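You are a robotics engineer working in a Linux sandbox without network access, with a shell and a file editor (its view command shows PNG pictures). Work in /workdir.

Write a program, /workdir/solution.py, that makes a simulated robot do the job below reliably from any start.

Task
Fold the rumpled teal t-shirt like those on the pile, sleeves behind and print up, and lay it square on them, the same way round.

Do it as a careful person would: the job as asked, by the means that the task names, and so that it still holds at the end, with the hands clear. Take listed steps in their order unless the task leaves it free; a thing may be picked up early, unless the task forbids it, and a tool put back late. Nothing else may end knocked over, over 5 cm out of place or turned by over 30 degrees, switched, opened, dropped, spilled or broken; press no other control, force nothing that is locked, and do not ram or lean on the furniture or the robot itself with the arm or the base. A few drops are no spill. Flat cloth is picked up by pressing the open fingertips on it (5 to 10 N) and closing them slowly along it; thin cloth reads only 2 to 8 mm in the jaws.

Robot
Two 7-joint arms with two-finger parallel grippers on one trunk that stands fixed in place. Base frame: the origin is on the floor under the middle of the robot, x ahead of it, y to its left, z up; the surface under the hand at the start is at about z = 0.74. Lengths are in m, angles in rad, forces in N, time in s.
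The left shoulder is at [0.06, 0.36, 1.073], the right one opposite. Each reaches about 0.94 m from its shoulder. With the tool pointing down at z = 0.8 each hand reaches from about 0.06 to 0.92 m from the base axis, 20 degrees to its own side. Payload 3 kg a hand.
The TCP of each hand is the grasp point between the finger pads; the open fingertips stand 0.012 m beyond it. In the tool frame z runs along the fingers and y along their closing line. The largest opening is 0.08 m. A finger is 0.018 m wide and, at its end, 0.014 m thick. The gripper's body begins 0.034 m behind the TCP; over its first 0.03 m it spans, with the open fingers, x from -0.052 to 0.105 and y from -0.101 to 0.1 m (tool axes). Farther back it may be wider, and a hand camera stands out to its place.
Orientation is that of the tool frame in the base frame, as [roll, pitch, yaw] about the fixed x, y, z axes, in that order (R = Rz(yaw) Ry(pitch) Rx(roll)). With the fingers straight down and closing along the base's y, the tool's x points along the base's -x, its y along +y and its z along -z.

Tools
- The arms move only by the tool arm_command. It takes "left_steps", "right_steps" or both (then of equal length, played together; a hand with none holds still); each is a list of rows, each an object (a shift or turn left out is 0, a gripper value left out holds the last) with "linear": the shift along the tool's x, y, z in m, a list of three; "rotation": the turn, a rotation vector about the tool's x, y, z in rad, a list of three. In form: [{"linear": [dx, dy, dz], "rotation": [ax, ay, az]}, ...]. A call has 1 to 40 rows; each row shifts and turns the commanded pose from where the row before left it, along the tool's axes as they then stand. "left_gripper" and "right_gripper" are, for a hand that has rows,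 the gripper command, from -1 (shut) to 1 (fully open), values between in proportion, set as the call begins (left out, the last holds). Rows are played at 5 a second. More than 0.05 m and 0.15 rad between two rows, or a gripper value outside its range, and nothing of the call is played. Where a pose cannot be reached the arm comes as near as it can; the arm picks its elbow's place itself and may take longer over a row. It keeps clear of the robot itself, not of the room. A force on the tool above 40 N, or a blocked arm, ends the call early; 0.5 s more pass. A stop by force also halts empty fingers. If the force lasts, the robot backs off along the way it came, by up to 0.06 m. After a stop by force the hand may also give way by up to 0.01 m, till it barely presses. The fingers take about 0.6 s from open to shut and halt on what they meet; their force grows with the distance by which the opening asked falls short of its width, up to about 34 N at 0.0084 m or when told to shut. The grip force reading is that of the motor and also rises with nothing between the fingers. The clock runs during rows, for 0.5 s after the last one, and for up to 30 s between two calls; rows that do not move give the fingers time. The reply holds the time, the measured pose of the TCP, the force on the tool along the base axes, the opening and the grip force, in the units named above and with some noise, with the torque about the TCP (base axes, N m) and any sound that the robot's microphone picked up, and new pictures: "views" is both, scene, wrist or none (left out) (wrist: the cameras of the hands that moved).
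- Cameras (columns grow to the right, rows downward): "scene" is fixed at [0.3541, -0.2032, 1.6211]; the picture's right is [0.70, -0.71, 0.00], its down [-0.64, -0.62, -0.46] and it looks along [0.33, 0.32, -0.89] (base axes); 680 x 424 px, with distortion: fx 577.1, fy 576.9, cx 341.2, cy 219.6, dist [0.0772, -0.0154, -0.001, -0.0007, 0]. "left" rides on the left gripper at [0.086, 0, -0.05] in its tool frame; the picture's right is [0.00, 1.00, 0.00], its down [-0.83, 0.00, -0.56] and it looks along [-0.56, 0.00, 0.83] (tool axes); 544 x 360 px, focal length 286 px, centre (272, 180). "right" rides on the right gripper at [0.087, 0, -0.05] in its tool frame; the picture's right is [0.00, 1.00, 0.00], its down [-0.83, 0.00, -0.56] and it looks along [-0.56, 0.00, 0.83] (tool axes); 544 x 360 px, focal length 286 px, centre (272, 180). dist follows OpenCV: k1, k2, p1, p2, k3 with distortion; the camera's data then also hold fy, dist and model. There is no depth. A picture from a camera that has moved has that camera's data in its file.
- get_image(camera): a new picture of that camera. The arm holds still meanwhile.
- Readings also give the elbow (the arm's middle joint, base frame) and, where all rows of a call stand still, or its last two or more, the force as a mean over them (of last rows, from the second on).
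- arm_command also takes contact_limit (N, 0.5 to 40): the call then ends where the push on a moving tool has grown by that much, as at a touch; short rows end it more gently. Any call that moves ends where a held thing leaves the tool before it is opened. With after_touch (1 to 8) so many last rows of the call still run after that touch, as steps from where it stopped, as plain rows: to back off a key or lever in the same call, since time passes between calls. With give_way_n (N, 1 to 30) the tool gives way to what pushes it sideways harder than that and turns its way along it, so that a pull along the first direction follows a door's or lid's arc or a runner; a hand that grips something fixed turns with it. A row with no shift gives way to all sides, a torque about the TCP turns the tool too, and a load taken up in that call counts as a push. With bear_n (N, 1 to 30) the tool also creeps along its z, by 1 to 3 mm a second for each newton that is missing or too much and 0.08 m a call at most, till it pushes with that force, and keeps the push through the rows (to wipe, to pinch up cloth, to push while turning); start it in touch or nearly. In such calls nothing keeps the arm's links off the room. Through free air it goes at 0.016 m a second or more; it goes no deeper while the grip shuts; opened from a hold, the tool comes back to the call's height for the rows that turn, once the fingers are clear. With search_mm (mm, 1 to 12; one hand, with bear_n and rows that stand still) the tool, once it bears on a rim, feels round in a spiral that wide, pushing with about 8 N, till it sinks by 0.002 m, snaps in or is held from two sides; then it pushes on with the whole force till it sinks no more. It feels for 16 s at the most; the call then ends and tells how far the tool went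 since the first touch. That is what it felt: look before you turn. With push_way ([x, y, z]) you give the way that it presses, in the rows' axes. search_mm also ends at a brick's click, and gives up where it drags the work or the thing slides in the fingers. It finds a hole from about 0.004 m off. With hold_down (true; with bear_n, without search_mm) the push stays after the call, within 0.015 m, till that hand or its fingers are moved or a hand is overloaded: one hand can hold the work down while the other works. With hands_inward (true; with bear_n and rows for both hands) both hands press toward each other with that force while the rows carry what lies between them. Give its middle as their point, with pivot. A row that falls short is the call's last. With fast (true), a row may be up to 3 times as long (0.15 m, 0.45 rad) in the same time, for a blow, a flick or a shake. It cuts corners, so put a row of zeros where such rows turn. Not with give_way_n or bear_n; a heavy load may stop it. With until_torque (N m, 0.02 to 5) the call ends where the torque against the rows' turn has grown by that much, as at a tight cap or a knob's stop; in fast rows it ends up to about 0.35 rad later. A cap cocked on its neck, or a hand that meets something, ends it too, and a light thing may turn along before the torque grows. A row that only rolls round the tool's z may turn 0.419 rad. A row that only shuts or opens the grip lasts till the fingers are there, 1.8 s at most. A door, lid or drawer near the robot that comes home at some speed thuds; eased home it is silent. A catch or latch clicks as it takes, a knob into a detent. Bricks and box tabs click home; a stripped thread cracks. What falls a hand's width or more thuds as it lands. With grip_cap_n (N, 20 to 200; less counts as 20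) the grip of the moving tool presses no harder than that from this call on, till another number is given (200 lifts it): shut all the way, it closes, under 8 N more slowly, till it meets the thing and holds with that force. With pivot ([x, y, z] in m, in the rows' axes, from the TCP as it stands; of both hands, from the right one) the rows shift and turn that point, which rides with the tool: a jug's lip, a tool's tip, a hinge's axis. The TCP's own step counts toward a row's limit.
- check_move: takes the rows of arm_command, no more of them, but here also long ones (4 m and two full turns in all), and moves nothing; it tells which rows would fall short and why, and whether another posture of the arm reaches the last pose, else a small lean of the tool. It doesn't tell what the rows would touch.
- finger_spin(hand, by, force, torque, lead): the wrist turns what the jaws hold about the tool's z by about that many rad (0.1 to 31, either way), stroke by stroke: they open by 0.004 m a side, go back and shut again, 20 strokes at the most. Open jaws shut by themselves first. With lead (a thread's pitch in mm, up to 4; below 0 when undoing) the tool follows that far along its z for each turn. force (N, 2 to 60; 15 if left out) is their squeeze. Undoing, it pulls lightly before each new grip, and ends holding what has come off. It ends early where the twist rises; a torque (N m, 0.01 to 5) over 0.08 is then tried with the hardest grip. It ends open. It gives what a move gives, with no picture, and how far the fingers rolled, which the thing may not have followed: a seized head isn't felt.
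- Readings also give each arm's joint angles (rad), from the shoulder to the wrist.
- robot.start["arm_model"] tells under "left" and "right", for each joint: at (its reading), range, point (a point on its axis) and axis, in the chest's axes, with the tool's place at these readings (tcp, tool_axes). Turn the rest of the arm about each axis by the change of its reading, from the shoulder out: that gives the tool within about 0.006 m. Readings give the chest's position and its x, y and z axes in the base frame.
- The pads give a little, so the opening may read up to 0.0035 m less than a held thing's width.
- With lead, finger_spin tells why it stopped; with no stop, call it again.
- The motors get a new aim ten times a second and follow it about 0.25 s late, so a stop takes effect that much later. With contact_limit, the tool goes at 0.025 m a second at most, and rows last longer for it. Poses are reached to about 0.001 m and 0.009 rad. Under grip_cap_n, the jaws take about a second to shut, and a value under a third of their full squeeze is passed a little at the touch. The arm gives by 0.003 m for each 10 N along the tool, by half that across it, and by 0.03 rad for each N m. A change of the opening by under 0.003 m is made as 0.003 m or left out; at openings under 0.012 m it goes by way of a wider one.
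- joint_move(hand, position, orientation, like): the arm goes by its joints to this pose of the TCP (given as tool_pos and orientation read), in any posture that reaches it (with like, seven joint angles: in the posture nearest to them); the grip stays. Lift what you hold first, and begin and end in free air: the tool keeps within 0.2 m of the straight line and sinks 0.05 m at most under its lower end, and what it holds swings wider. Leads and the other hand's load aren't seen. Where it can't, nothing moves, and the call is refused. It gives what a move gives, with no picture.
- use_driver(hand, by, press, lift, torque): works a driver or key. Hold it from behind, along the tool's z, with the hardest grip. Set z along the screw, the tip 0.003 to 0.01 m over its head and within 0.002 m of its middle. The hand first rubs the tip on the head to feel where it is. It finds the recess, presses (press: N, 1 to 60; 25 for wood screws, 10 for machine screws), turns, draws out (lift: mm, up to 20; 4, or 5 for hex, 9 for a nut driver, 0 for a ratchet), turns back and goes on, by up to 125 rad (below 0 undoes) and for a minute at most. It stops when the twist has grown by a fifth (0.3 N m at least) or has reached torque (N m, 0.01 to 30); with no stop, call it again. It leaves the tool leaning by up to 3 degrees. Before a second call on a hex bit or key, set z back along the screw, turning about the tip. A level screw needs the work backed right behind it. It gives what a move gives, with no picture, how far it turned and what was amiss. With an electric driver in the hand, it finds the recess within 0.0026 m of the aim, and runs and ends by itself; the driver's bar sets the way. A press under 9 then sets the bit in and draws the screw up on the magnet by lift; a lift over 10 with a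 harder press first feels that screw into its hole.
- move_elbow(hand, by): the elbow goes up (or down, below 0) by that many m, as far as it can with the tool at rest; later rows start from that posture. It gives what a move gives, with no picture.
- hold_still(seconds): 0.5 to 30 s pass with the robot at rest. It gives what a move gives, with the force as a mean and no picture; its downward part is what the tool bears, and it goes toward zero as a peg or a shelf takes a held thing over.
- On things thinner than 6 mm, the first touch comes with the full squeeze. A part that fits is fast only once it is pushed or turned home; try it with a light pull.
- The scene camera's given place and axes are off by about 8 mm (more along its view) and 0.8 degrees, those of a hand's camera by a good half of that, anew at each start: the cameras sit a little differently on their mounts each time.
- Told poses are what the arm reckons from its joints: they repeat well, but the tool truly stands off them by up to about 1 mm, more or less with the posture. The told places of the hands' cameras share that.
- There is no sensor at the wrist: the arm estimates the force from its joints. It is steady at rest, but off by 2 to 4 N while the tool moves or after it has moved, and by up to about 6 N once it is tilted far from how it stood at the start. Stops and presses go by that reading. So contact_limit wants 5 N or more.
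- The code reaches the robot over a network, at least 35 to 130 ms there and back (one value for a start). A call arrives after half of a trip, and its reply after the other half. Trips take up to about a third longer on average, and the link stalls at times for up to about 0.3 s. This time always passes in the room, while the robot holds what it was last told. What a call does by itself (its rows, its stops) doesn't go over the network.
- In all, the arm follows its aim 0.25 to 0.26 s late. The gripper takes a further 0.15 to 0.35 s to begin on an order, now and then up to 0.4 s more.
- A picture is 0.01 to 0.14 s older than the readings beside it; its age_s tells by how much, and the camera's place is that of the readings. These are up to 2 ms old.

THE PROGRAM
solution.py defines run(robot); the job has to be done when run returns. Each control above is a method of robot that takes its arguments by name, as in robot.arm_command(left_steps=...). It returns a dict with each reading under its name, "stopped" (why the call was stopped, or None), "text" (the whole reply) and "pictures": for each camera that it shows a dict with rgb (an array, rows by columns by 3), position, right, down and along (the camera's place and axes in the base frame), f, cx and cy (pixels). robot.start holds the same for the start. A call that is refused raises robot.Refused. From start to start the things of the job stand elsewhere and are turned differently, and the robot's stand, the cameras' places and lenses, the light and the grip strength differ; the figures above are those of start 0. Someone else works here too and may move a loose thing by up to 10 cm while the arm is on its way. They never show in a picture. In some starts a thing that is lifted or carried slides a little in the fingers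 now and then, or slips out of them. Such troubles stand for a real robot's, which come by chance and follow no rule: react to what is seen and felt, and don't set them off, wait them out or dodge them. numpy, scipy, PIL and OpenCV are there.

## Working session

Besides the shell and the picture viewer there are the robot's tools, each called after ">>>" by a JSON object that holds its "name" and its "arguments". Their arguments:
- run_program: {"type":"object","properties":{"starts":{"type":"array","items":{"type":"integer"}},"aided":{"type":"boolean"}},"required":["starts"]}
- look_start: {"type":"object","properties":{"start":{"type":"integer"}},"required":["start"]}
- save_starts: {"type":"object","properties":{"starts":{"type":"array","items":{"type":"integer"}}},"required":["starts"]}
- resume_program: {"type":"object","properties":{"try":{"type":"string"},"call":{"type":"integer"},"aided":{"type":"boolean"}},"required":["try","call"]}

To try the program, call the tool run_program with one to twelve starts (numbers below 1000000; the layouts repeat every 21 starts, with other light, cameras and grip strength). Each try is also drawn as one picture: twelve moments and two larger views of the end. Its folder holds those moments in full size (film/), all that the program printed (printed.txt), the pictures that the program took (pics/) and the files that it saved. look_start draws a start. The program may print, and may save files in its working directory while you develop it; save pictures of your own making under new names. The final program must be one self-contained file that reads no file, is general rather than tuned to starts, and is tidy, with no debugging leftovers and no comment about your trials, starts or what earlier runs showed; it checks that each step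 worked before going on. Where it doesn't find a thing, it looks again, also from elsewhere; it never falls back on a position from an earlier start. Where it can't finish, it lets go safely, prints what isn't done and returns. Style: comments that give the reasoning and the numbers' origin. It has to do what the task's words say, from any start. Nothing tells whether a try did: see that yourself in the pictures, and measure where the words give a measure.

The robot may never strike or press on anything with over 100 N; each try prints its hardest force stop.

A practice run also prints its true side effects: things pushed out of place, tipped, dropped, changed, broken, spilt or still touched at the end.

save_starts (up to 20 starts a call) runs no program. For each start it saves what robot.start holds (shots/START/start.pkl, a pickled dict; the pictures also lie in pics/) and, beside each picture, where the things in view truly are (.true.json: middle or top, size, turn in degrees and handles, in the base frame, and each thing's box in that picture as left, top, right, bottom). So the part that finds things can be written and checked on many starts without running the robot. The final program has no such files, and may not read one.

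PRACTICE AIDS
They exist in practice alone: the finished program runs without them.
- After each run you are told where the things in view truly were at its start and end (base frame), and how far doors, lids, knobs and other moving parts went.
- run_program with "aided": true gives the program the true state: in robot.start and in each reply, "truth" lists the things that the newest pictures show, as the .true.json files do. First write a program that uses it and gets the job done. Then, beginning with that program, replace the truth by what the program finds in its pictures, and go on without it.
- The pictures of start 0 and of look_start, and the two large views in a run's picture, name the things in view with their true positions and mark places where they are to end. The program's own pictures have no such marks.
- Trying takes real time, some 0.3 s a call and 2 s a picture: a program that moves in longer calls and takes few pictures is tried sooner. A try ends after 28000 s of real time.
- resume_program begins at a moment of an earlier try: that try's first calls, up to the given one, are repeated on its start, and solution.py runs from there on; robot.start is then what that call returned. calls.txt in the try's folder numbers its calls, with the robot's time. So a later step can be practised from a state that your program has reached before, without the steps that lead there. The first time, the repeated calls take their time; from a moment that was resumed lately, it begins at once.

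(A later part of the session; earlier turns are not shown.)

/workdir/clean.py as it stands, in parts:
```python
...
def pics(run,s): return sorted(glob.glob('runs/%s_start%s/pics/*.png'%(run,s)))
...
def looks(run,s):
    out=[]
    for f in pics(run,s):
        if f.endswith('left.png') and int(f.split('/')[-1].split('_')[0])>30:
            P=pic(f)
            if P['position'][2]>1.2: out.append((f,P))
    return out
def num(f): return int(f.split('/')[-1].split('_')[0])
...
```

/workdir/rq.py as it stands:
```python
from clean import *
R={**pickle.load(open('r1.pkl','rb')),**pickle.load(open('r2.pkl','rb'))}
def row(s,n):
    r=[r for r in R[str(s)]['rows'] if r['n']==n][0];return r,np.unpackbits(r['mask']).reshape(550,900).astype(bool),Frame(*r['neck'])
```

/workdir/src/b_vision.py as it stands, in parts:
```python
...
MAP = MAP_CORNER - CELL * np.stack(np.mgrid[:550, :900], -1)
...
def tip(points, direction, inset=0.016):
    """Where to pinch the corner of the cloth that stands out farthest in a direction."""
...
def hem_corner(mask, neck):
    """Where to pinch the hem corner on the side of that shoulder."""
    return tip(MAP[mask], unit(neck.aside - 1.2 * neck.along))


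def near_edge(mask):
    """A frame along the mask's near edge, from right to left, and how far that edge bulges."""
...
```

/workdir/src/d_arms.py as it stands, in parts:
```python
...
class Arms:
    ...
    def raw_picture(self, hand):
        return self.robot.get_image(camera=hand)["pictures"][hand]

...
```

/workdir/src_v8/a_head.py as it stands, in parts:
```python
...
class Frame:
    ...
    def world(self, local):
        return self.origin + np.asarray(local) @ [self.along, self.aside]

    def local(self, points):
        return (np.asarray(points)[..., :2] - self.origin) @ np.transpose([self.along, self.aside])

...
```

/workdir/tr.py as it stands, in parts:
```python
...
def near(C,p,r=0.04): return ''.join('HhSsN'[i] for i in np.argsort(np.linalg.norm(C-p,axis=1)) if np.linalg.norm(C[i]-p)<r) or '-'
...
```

View /workdir/m.png

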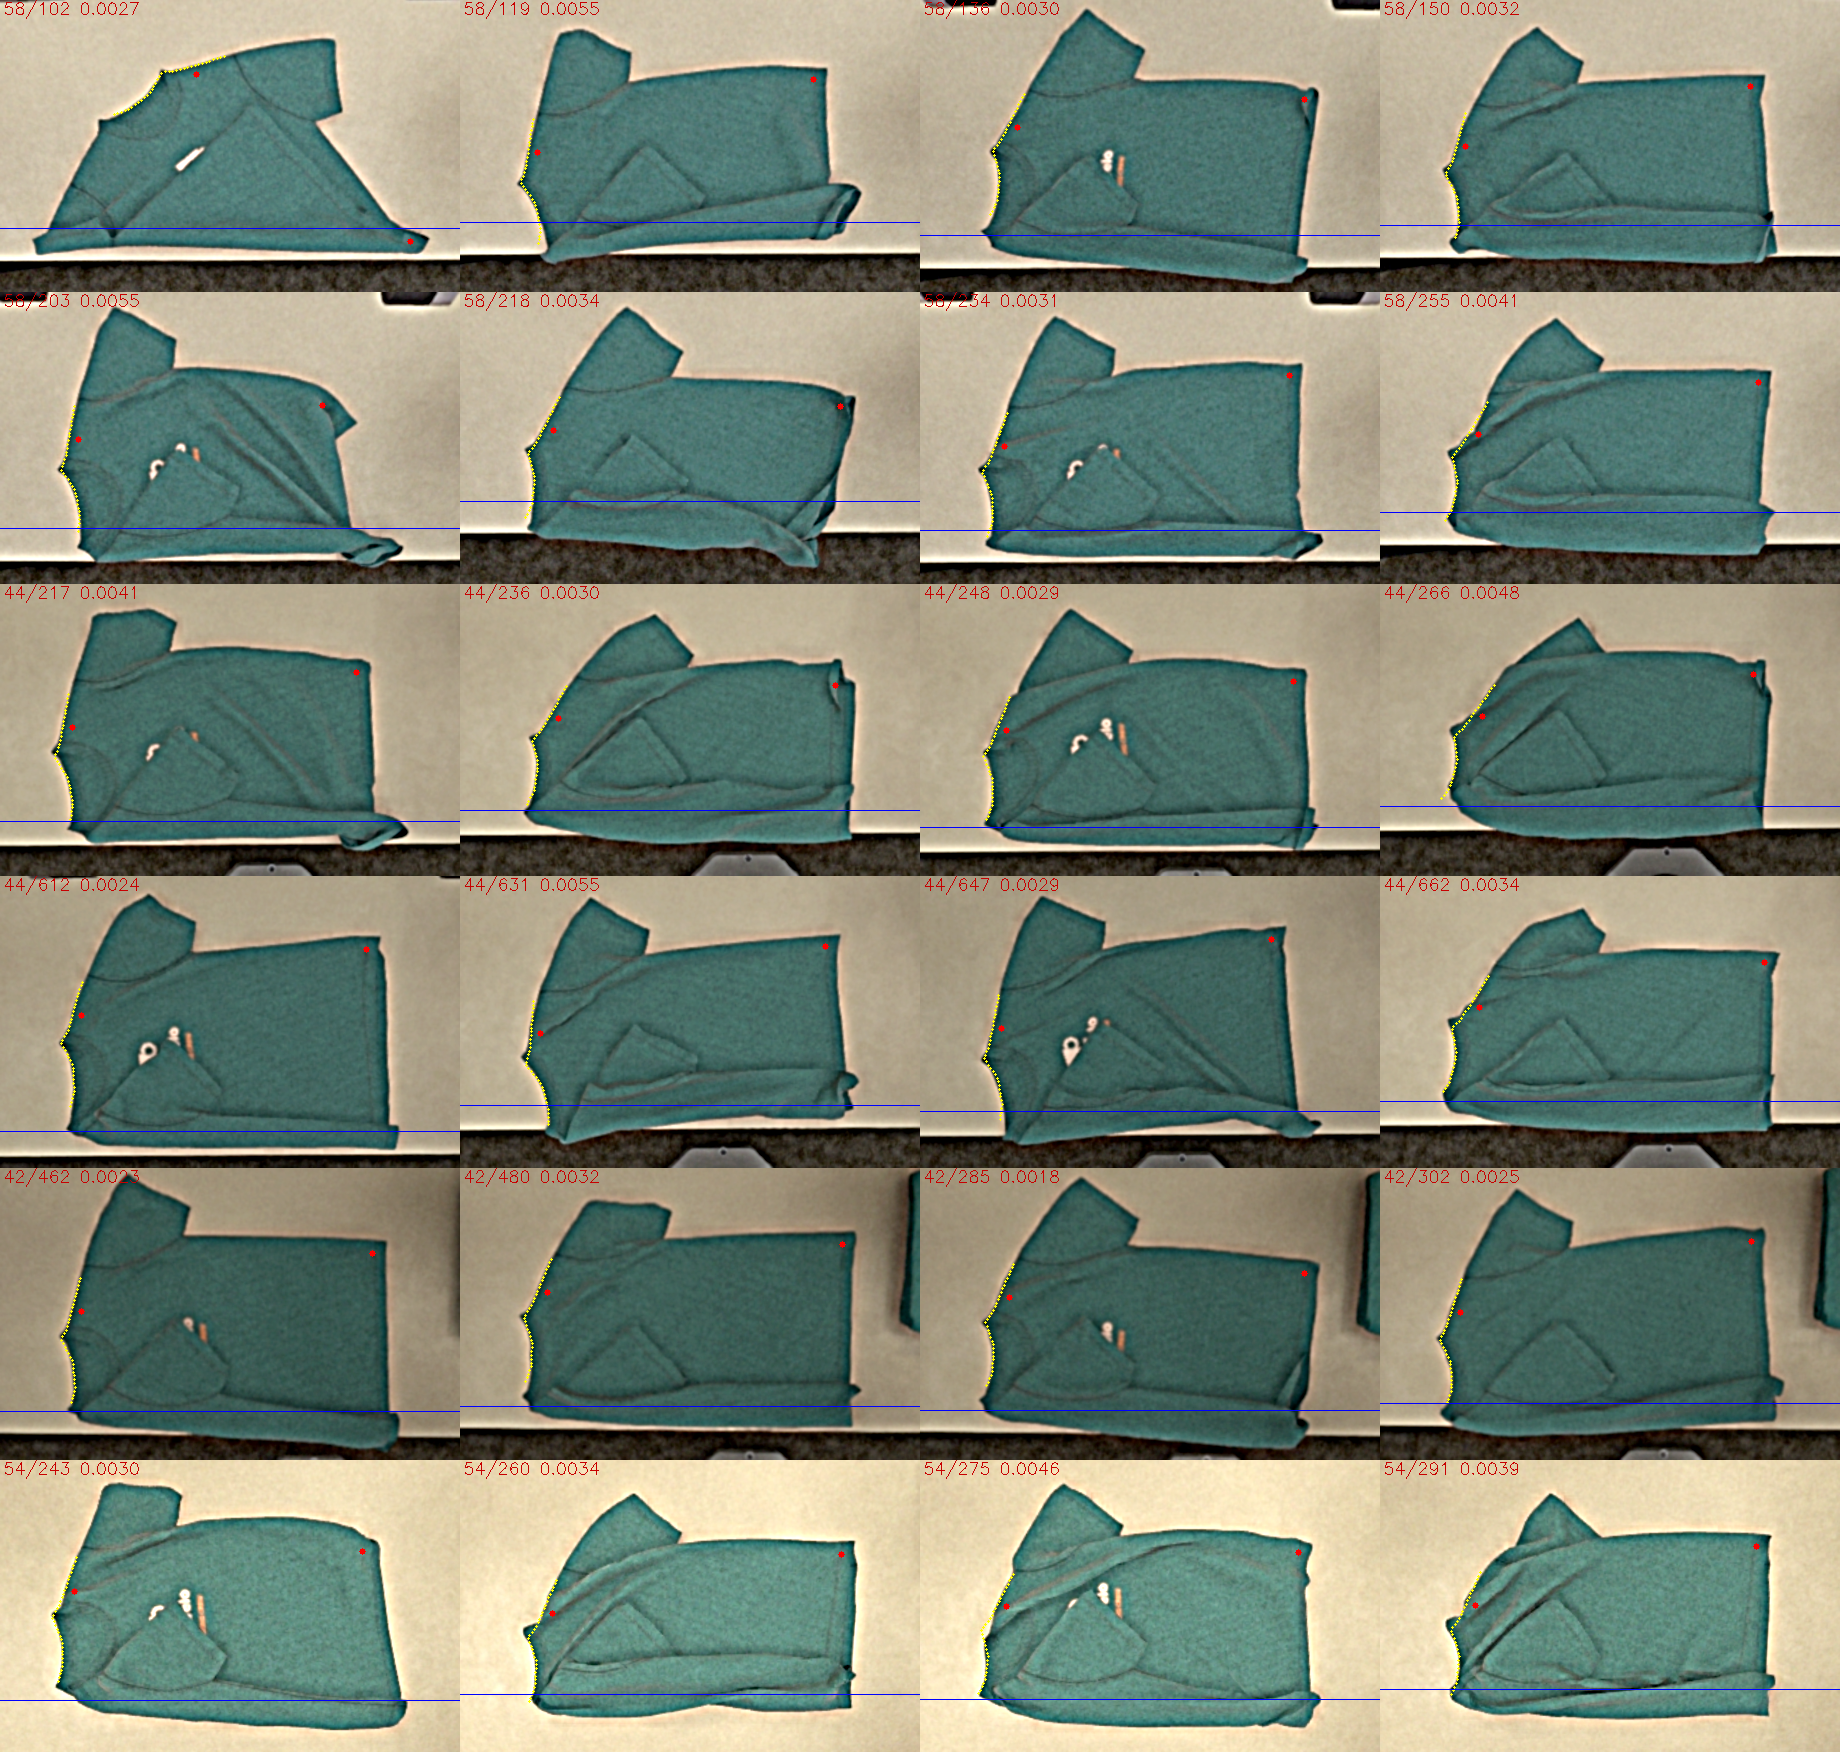

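View /workdir/m1.png

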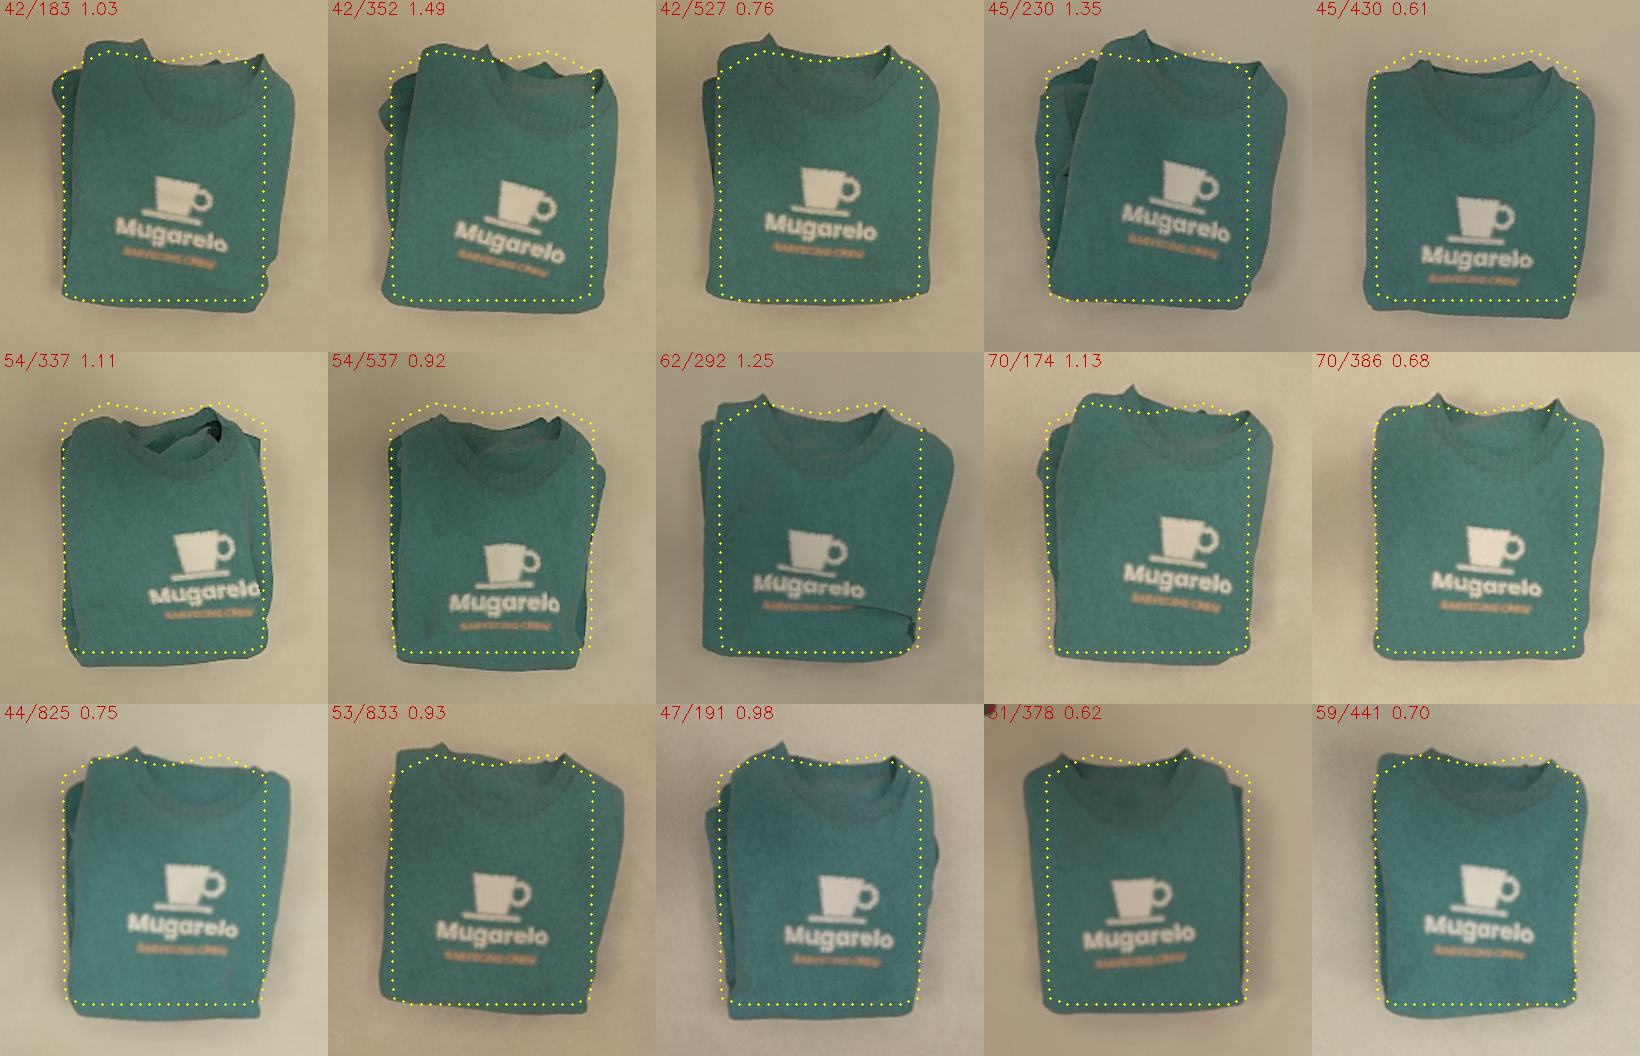

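```bash
cd /workdir; diff src_v7/e_job.py src_v8/e_job.py | grep -n -i "grip = \|hem, top\|sleeve_out >"; export OMP_NUM_THREADS=1; python3 - <<'E'
import os;os.chdir('/workdir')
from rq import *
T={58:[119,150,218,255,290,324,394,425,520,547],44:[122,158,236,266,334,383,410,488,595,631,662,774],47:[96,138],53:[505,539,783],42:[123,302,480],45:[144,179,385],51:[328],54:[147,179,260,291,490],59:[373],62:[127,160,225,581],70:[119,305,337]}
for s,ns in T.items():
    C=[l.split() for l in open('runs/032_start%d/calls.txt'%s)];F=pics('032',s)[3:]
    gi=[i for i,c in enumerate(C) if c[3]=='get_image'];assert len(gi)==len(F),(len(gi),len(F))
    idx={num(f):i for f,i in zip(F,gi)};L=[num(f) for f,_ in looks('032',s)]
    for n in ns:
        a,b=idx[L[L.index(n)-1]],idx[n];t=[float(c[1]) for c in C[a:b+1]]
        r,mask,neck=row(s,n);near,bulge=near_edge(mask);points=MAP[mask]
        sleeve=tip(points[near.local(points)[:,0]>0.5*near.local(points)[:,0].max()],near.aside,0.016);corner=hem_corner(mask,near)
        print(s,n,'d %.3f col %.3f'%(np.linalg.norm(sleeve-corner),near.local(neck.world((0.427,0)))[1]),' '.join('%.1f%s'%(d,c[3][0].replace('a','')) for d,c in zip(np.diff(t),C[a+1:b+1])))
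E
```

```text
18:<         grip = np.array([0.408, NEAR_FOLD + 0.015])
21:>         grip = np.array([0.411, NEAR_FOLD + 0.004])
23:<         flat = sleeve_out > 0.265 and abs(corner_out - 0.22) < 0.035 and np.linalg.norm(sleeve - corner) > 0.27
27:<         hem, top = near.world([(0, WIDTH - 0.004), (0.42, collar_out + FAR_FOLD + 0.004)])
29:>         flat = sleeve_out > 0.255 and abs(corner_out - 0.22) < 0.035 and np.linalg.norm(sleeve - corner) > 0.27
34:>         hem, top = near.world([(0, WIDTH - 0.004), (0.42, collar_out + FAR_FOLD + 0.015)])
58 119 d 0.311 col 0.050 4.4 5.8 5.8 2.2 1.2 3.4 1.8 4.4 2.4 2.6 1.0 4.0 0.1g 0.2g
58 150 d 0.285 col 0.056 5.8 3.3 1.4 3.0 1.2 4.4 2.6 2.1 1.8 4.2 0.1g 0.2g
58 218 d 0.297 col 0.055 6.2 2.2 5.8 1.5 1.2 3.2 2.4 4.4 1.9 1.0 4.0 0.1g 0.4g
58 255 d 0.270 col 0.065 5.5 2.2 5.8 6.7 1.4 3.2 1.2 0.8 0.8 0.7 4.3 2.5 1.6 1.0 4.4 1.6j 1.4j 0.1g 0.3g
58 290 d 0.303 col 0.052 4.9 3.5 5.8 2.4 1.4 3.7 1.4 0.8 4.3 2.2 1.0 3.2 0.1g 0.3g
58 324 d 0.275 col 0.057 5.5 5.8 5.8 2.2 1.4 3.1 1.3 0.8 0.8 0.8 4.1 1.9 1.1 4.2 0.1g 0.3g
58 394 d 0.282 col 0.043 5.5 3.1 5.8 2.4 1.4 3.1 1.2 1.0 0.9 0.9 4.3 2.4 1.4 1.0 4.2 0.1g 0.3g
58 425 d 0.182 col 0.137 6.0 2.2 1.8 3.4 1.2 4.4 2.5 1.4 1.2 5.3 2.2j 1.3j 0.1g 0.3g
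58 520 d 0.297 col 0.057 5.3 2.8 5.8 2.3 1.5 4.2 1.8 1.0 4.5 2.7 1.4 1.7 3.2 0.1g 0.3g
58 547 d 0.227 col 0.051 5.5 2.7 5.8 2.5 1.4 3.9 1.6 4.4 2.6 1.9 1.1 5.0 0.1g 0.3g
44 122 d 0.315 col 0.050 5.1 2.3 1.1 4.1 1.1 0.8 0.8 0.7 0.8 3.8 2.4 2.6 0.9 4.0 0.0g 0.2g
44 158 d 0.305 col 0.059 5.0 2.0 1.1 2.9 1.2 0.8 0.8 0.8 4.0 6.2 1.7 4.8 0.0g 0.2g
44 236 d 0.244 col 0.077 5.3 2.6 5.7 3.3 1.3 3.2 1.9 0.8 0.7 1.2 3.9 2.7 7.0 1.1 4.1 0.1g 0.2g
44 266 d 0.238 col 0.082 5.6 3.1 5.8 1.9 1.3 3.0 1.2 0.8 0.7 3.9 2.5 1.8 1.8 5.3 1.4j 0.0g 0.2g
44 334 d 0.319 col 0.050 3.5 5.6 2.7 5.8 1.4 1.3 8.2 3.5 0.1g 4.0 2.0 1.3 4.5 2.8 4.5 1.8 1.1 2.8 1.4j 0.1g 0.2g
44 383 d 0.265 col 0.069 5.6 3.0 5.9 1.8 1.5 3.3 1.5 0.8 0.7 0.8 3.9 2.5 2.0 1.1 4.7 0.0g 0.2g
44 410 d 0.287 col 0.041 5.6 2.8 1.3 3.1 1.4 3.9 2.5 1.8 0.9 4.6 0.0g 0.2g
44 488 d 0.245 col 0.068 5.8 2.8 5.8 2.9 1.2 3.1 1.6 4.1 6.2 1.1 5.2 0.0g 0.2g
44 595 d 0.309 col 0.039 2.8 3.4 2.4 1.1 6.9 3.6 0.0g 4.0 2.0 5.8 2.5 1.3 4.1 3.8 4.3 2.0 1.0 3.7 2.5j 0.1g 0.2g
44 631 d 0.305 col 0.050 5.4 5.7 5.8 1.5 1.1 3.8 1.9 0.9 0.8 0.8 0.8 3.8 2.5 2.2 1.1 4.4 1.6j 0.0g 0.2g
44 662 d 0.247 col 0.074 5.0 2.8 1.4 3.1 1.3 0.7 0.8 3.8 2.4 6.2 1.7 5.1 1.4j 0.1g 0.2g
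44 774 d 0.321 col 0.067 5.2 2.0 5.7 2.0 1.2 3.5 1.6 0.8 3.9 2.6 1.8 1.2 4.1 0.0g 0.3g
47 96 d 0.286 col 0.073 4.3 2.2 5.8 1.5 1.3 4.1 2.1 4.2 2.5 1.7 4.0 0.0g 0.2g
47 138 d 0.280 col 0.064 5.3 2.5 5.8 2.3 1.4 3.0 1.9 0.8 0.7 0.8 0.8 3.9 2.4 1.4 1.3 4.3 1.2j 0.1g 0.2g
53 505 d 0.267 col 0.046 4.7 2.7 5.8 2.4 1.5 4.2 1.9 0.8 4.0 2.6 2.1 1.7 4.0 0.1g 0.3g
53 539 d 0.267 col 0.059 5.7 3.2 5.8 2.9 1.4 3.3 1.3 0.8 0.9 1.1 4.2 1.4 1.0 4.6 1.2j 0.1g 0.3g
53 783 d 0.295 col 0.080 5.5 1.8 1.4 4.0 1.2 1.6 0.8 0.8 0.8 4.1 2.6 1.4 1.0 4.2 0.1g 0.3g
42 123 d 0.291 col 0.078 4.5 1.4 5.8 1.8 1.4 3.3 1.4 0.7 0.8 0.7 3.9 2.5 2.4 0.9 3.9 0.1g 0.2g
42 302 d 0.305 col 0.084 5.7 2.1 5.8 2.7 1.3 3.3 1.9 0.7 0.8 3.9 2.5 1.4 0.9 4.2 0.1g 0.2g
42 480 d 0.295 col 0.085 5.5 2.0 5.7 3.0 1.3 3.8 1.8 0.8 0.8 0.7 3.9 2.6 1.3 1.0 4.1 0.1g 0.2g
45 144 d 0.327 col 0.046 4.0 2.4 1.8 3.6 1.7 3.8 2.5 2.5 1.1 3.3 1.6j 0.0g 0.2g
45 179 d 0.293 col 0.073 5.4 2.5 5.7 2.3 1.4 3.0 1.2 0.7 0.8 4.0 2.6 1.4 0.9 4.4 1.7j 0.0g 0.2g
45 385 d 0.311 col 0.086 5.2 2.6 5.8 2.1 1.4 2.3 0.9 2.0 1.4 1.1 3.7 1.2j 0.1g 0.2g
51 328 d 0.271 col 0.069 5.3 2.2 5.8 1.1 1.4 3.3 1.9 1.0 0.8 0.8 4.0 2.6 1.4 1.0 4.3 0.1g 0.2g
54 147 d 0.269 col 0.072 5.0 1.6 5.8 2.1 1.2 4.3 1.5 4.2 1.4 1.7 4.2 2.4j 0.0g 0.3g
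54 179 d 0.292 col 0.068 5.3 2.7 5.8 2.4 1.2 3.8 1.4 4.2 1.8 1.0 4.1 1.6j 0.1g 0.3g
54 260 d 0.278 col 0.054 5.4 2.4 5.7 2.0 1.4 3.1 2.0 0.8 4.0 2.8 1.3 1.0 4.2 0.1g 0.2g
54 291 d 0.270 col 0.060 5.6 1.7 1.4 3.2 1.9 0.8 0.8 3.8 2.4 1.4 1.7 5.4 2.6j 0.0g 0.2g
54 490 d 0.296 col 0.059 5.3 2.2 5.7 1.8 1.9 3.8 2.0 3.9 2.6 2.1 1.0 3.8 0.1g 0.2g
59 373 d 0.292 col 0.076 5.4 2.9 5.8 1.8 1.4 4.4 1.7 0.8 4.0 2.6 1.4 1.8 4.0 0.2g 0.3g
62 127 d 0.323 col 0.060 4.5 2.3 5.8 1.8 5.8 3.5 2.2 4.3 2.4 1.8 1.0 3.2 0.1g 0.2g
62 160 d 0.299 col 0.060 5.5 2.9 5.8 2.0 1.4 3.8 2.0 4.4 1.4 1.8 5.0 2.0j 0.1g 0.3g
62 225 d 0.290 col 0.074 5.3 2.6 5.7 2.1 1.4 3.3 1.2 4.4 2.5 1.4 1.2 4.8 0.1g 0.3g
62 581 d 0.316 col 0.076 4.6 2.8 5.8 2.6 1.5 3.1 2.4 4.4 2.6 1.4 1.0 3.3 0.0g 0.3g
70 119 d 0.292 col 0.067 5.0 2.8 5.7 6.3 1.3 3.0 1.9 0.7 0.8 0.7 0.8 3.9 2.6 1.3 1.0 4.3 0.0g 0.2g
70 305 d 0.322 col 0.073 4.9 2.4 6.0 2.4 1.3 3.5 3.5 4.1 1.4 0.9 3.5 0.1g 0.2g
70 337 d 0.307 col 0.078 5.7 3.0 5.7 2.9 1.3 3.7 1.3 0.8 3.8 2.6 2.3 0.9 4.2 0.0g 0.3g
```

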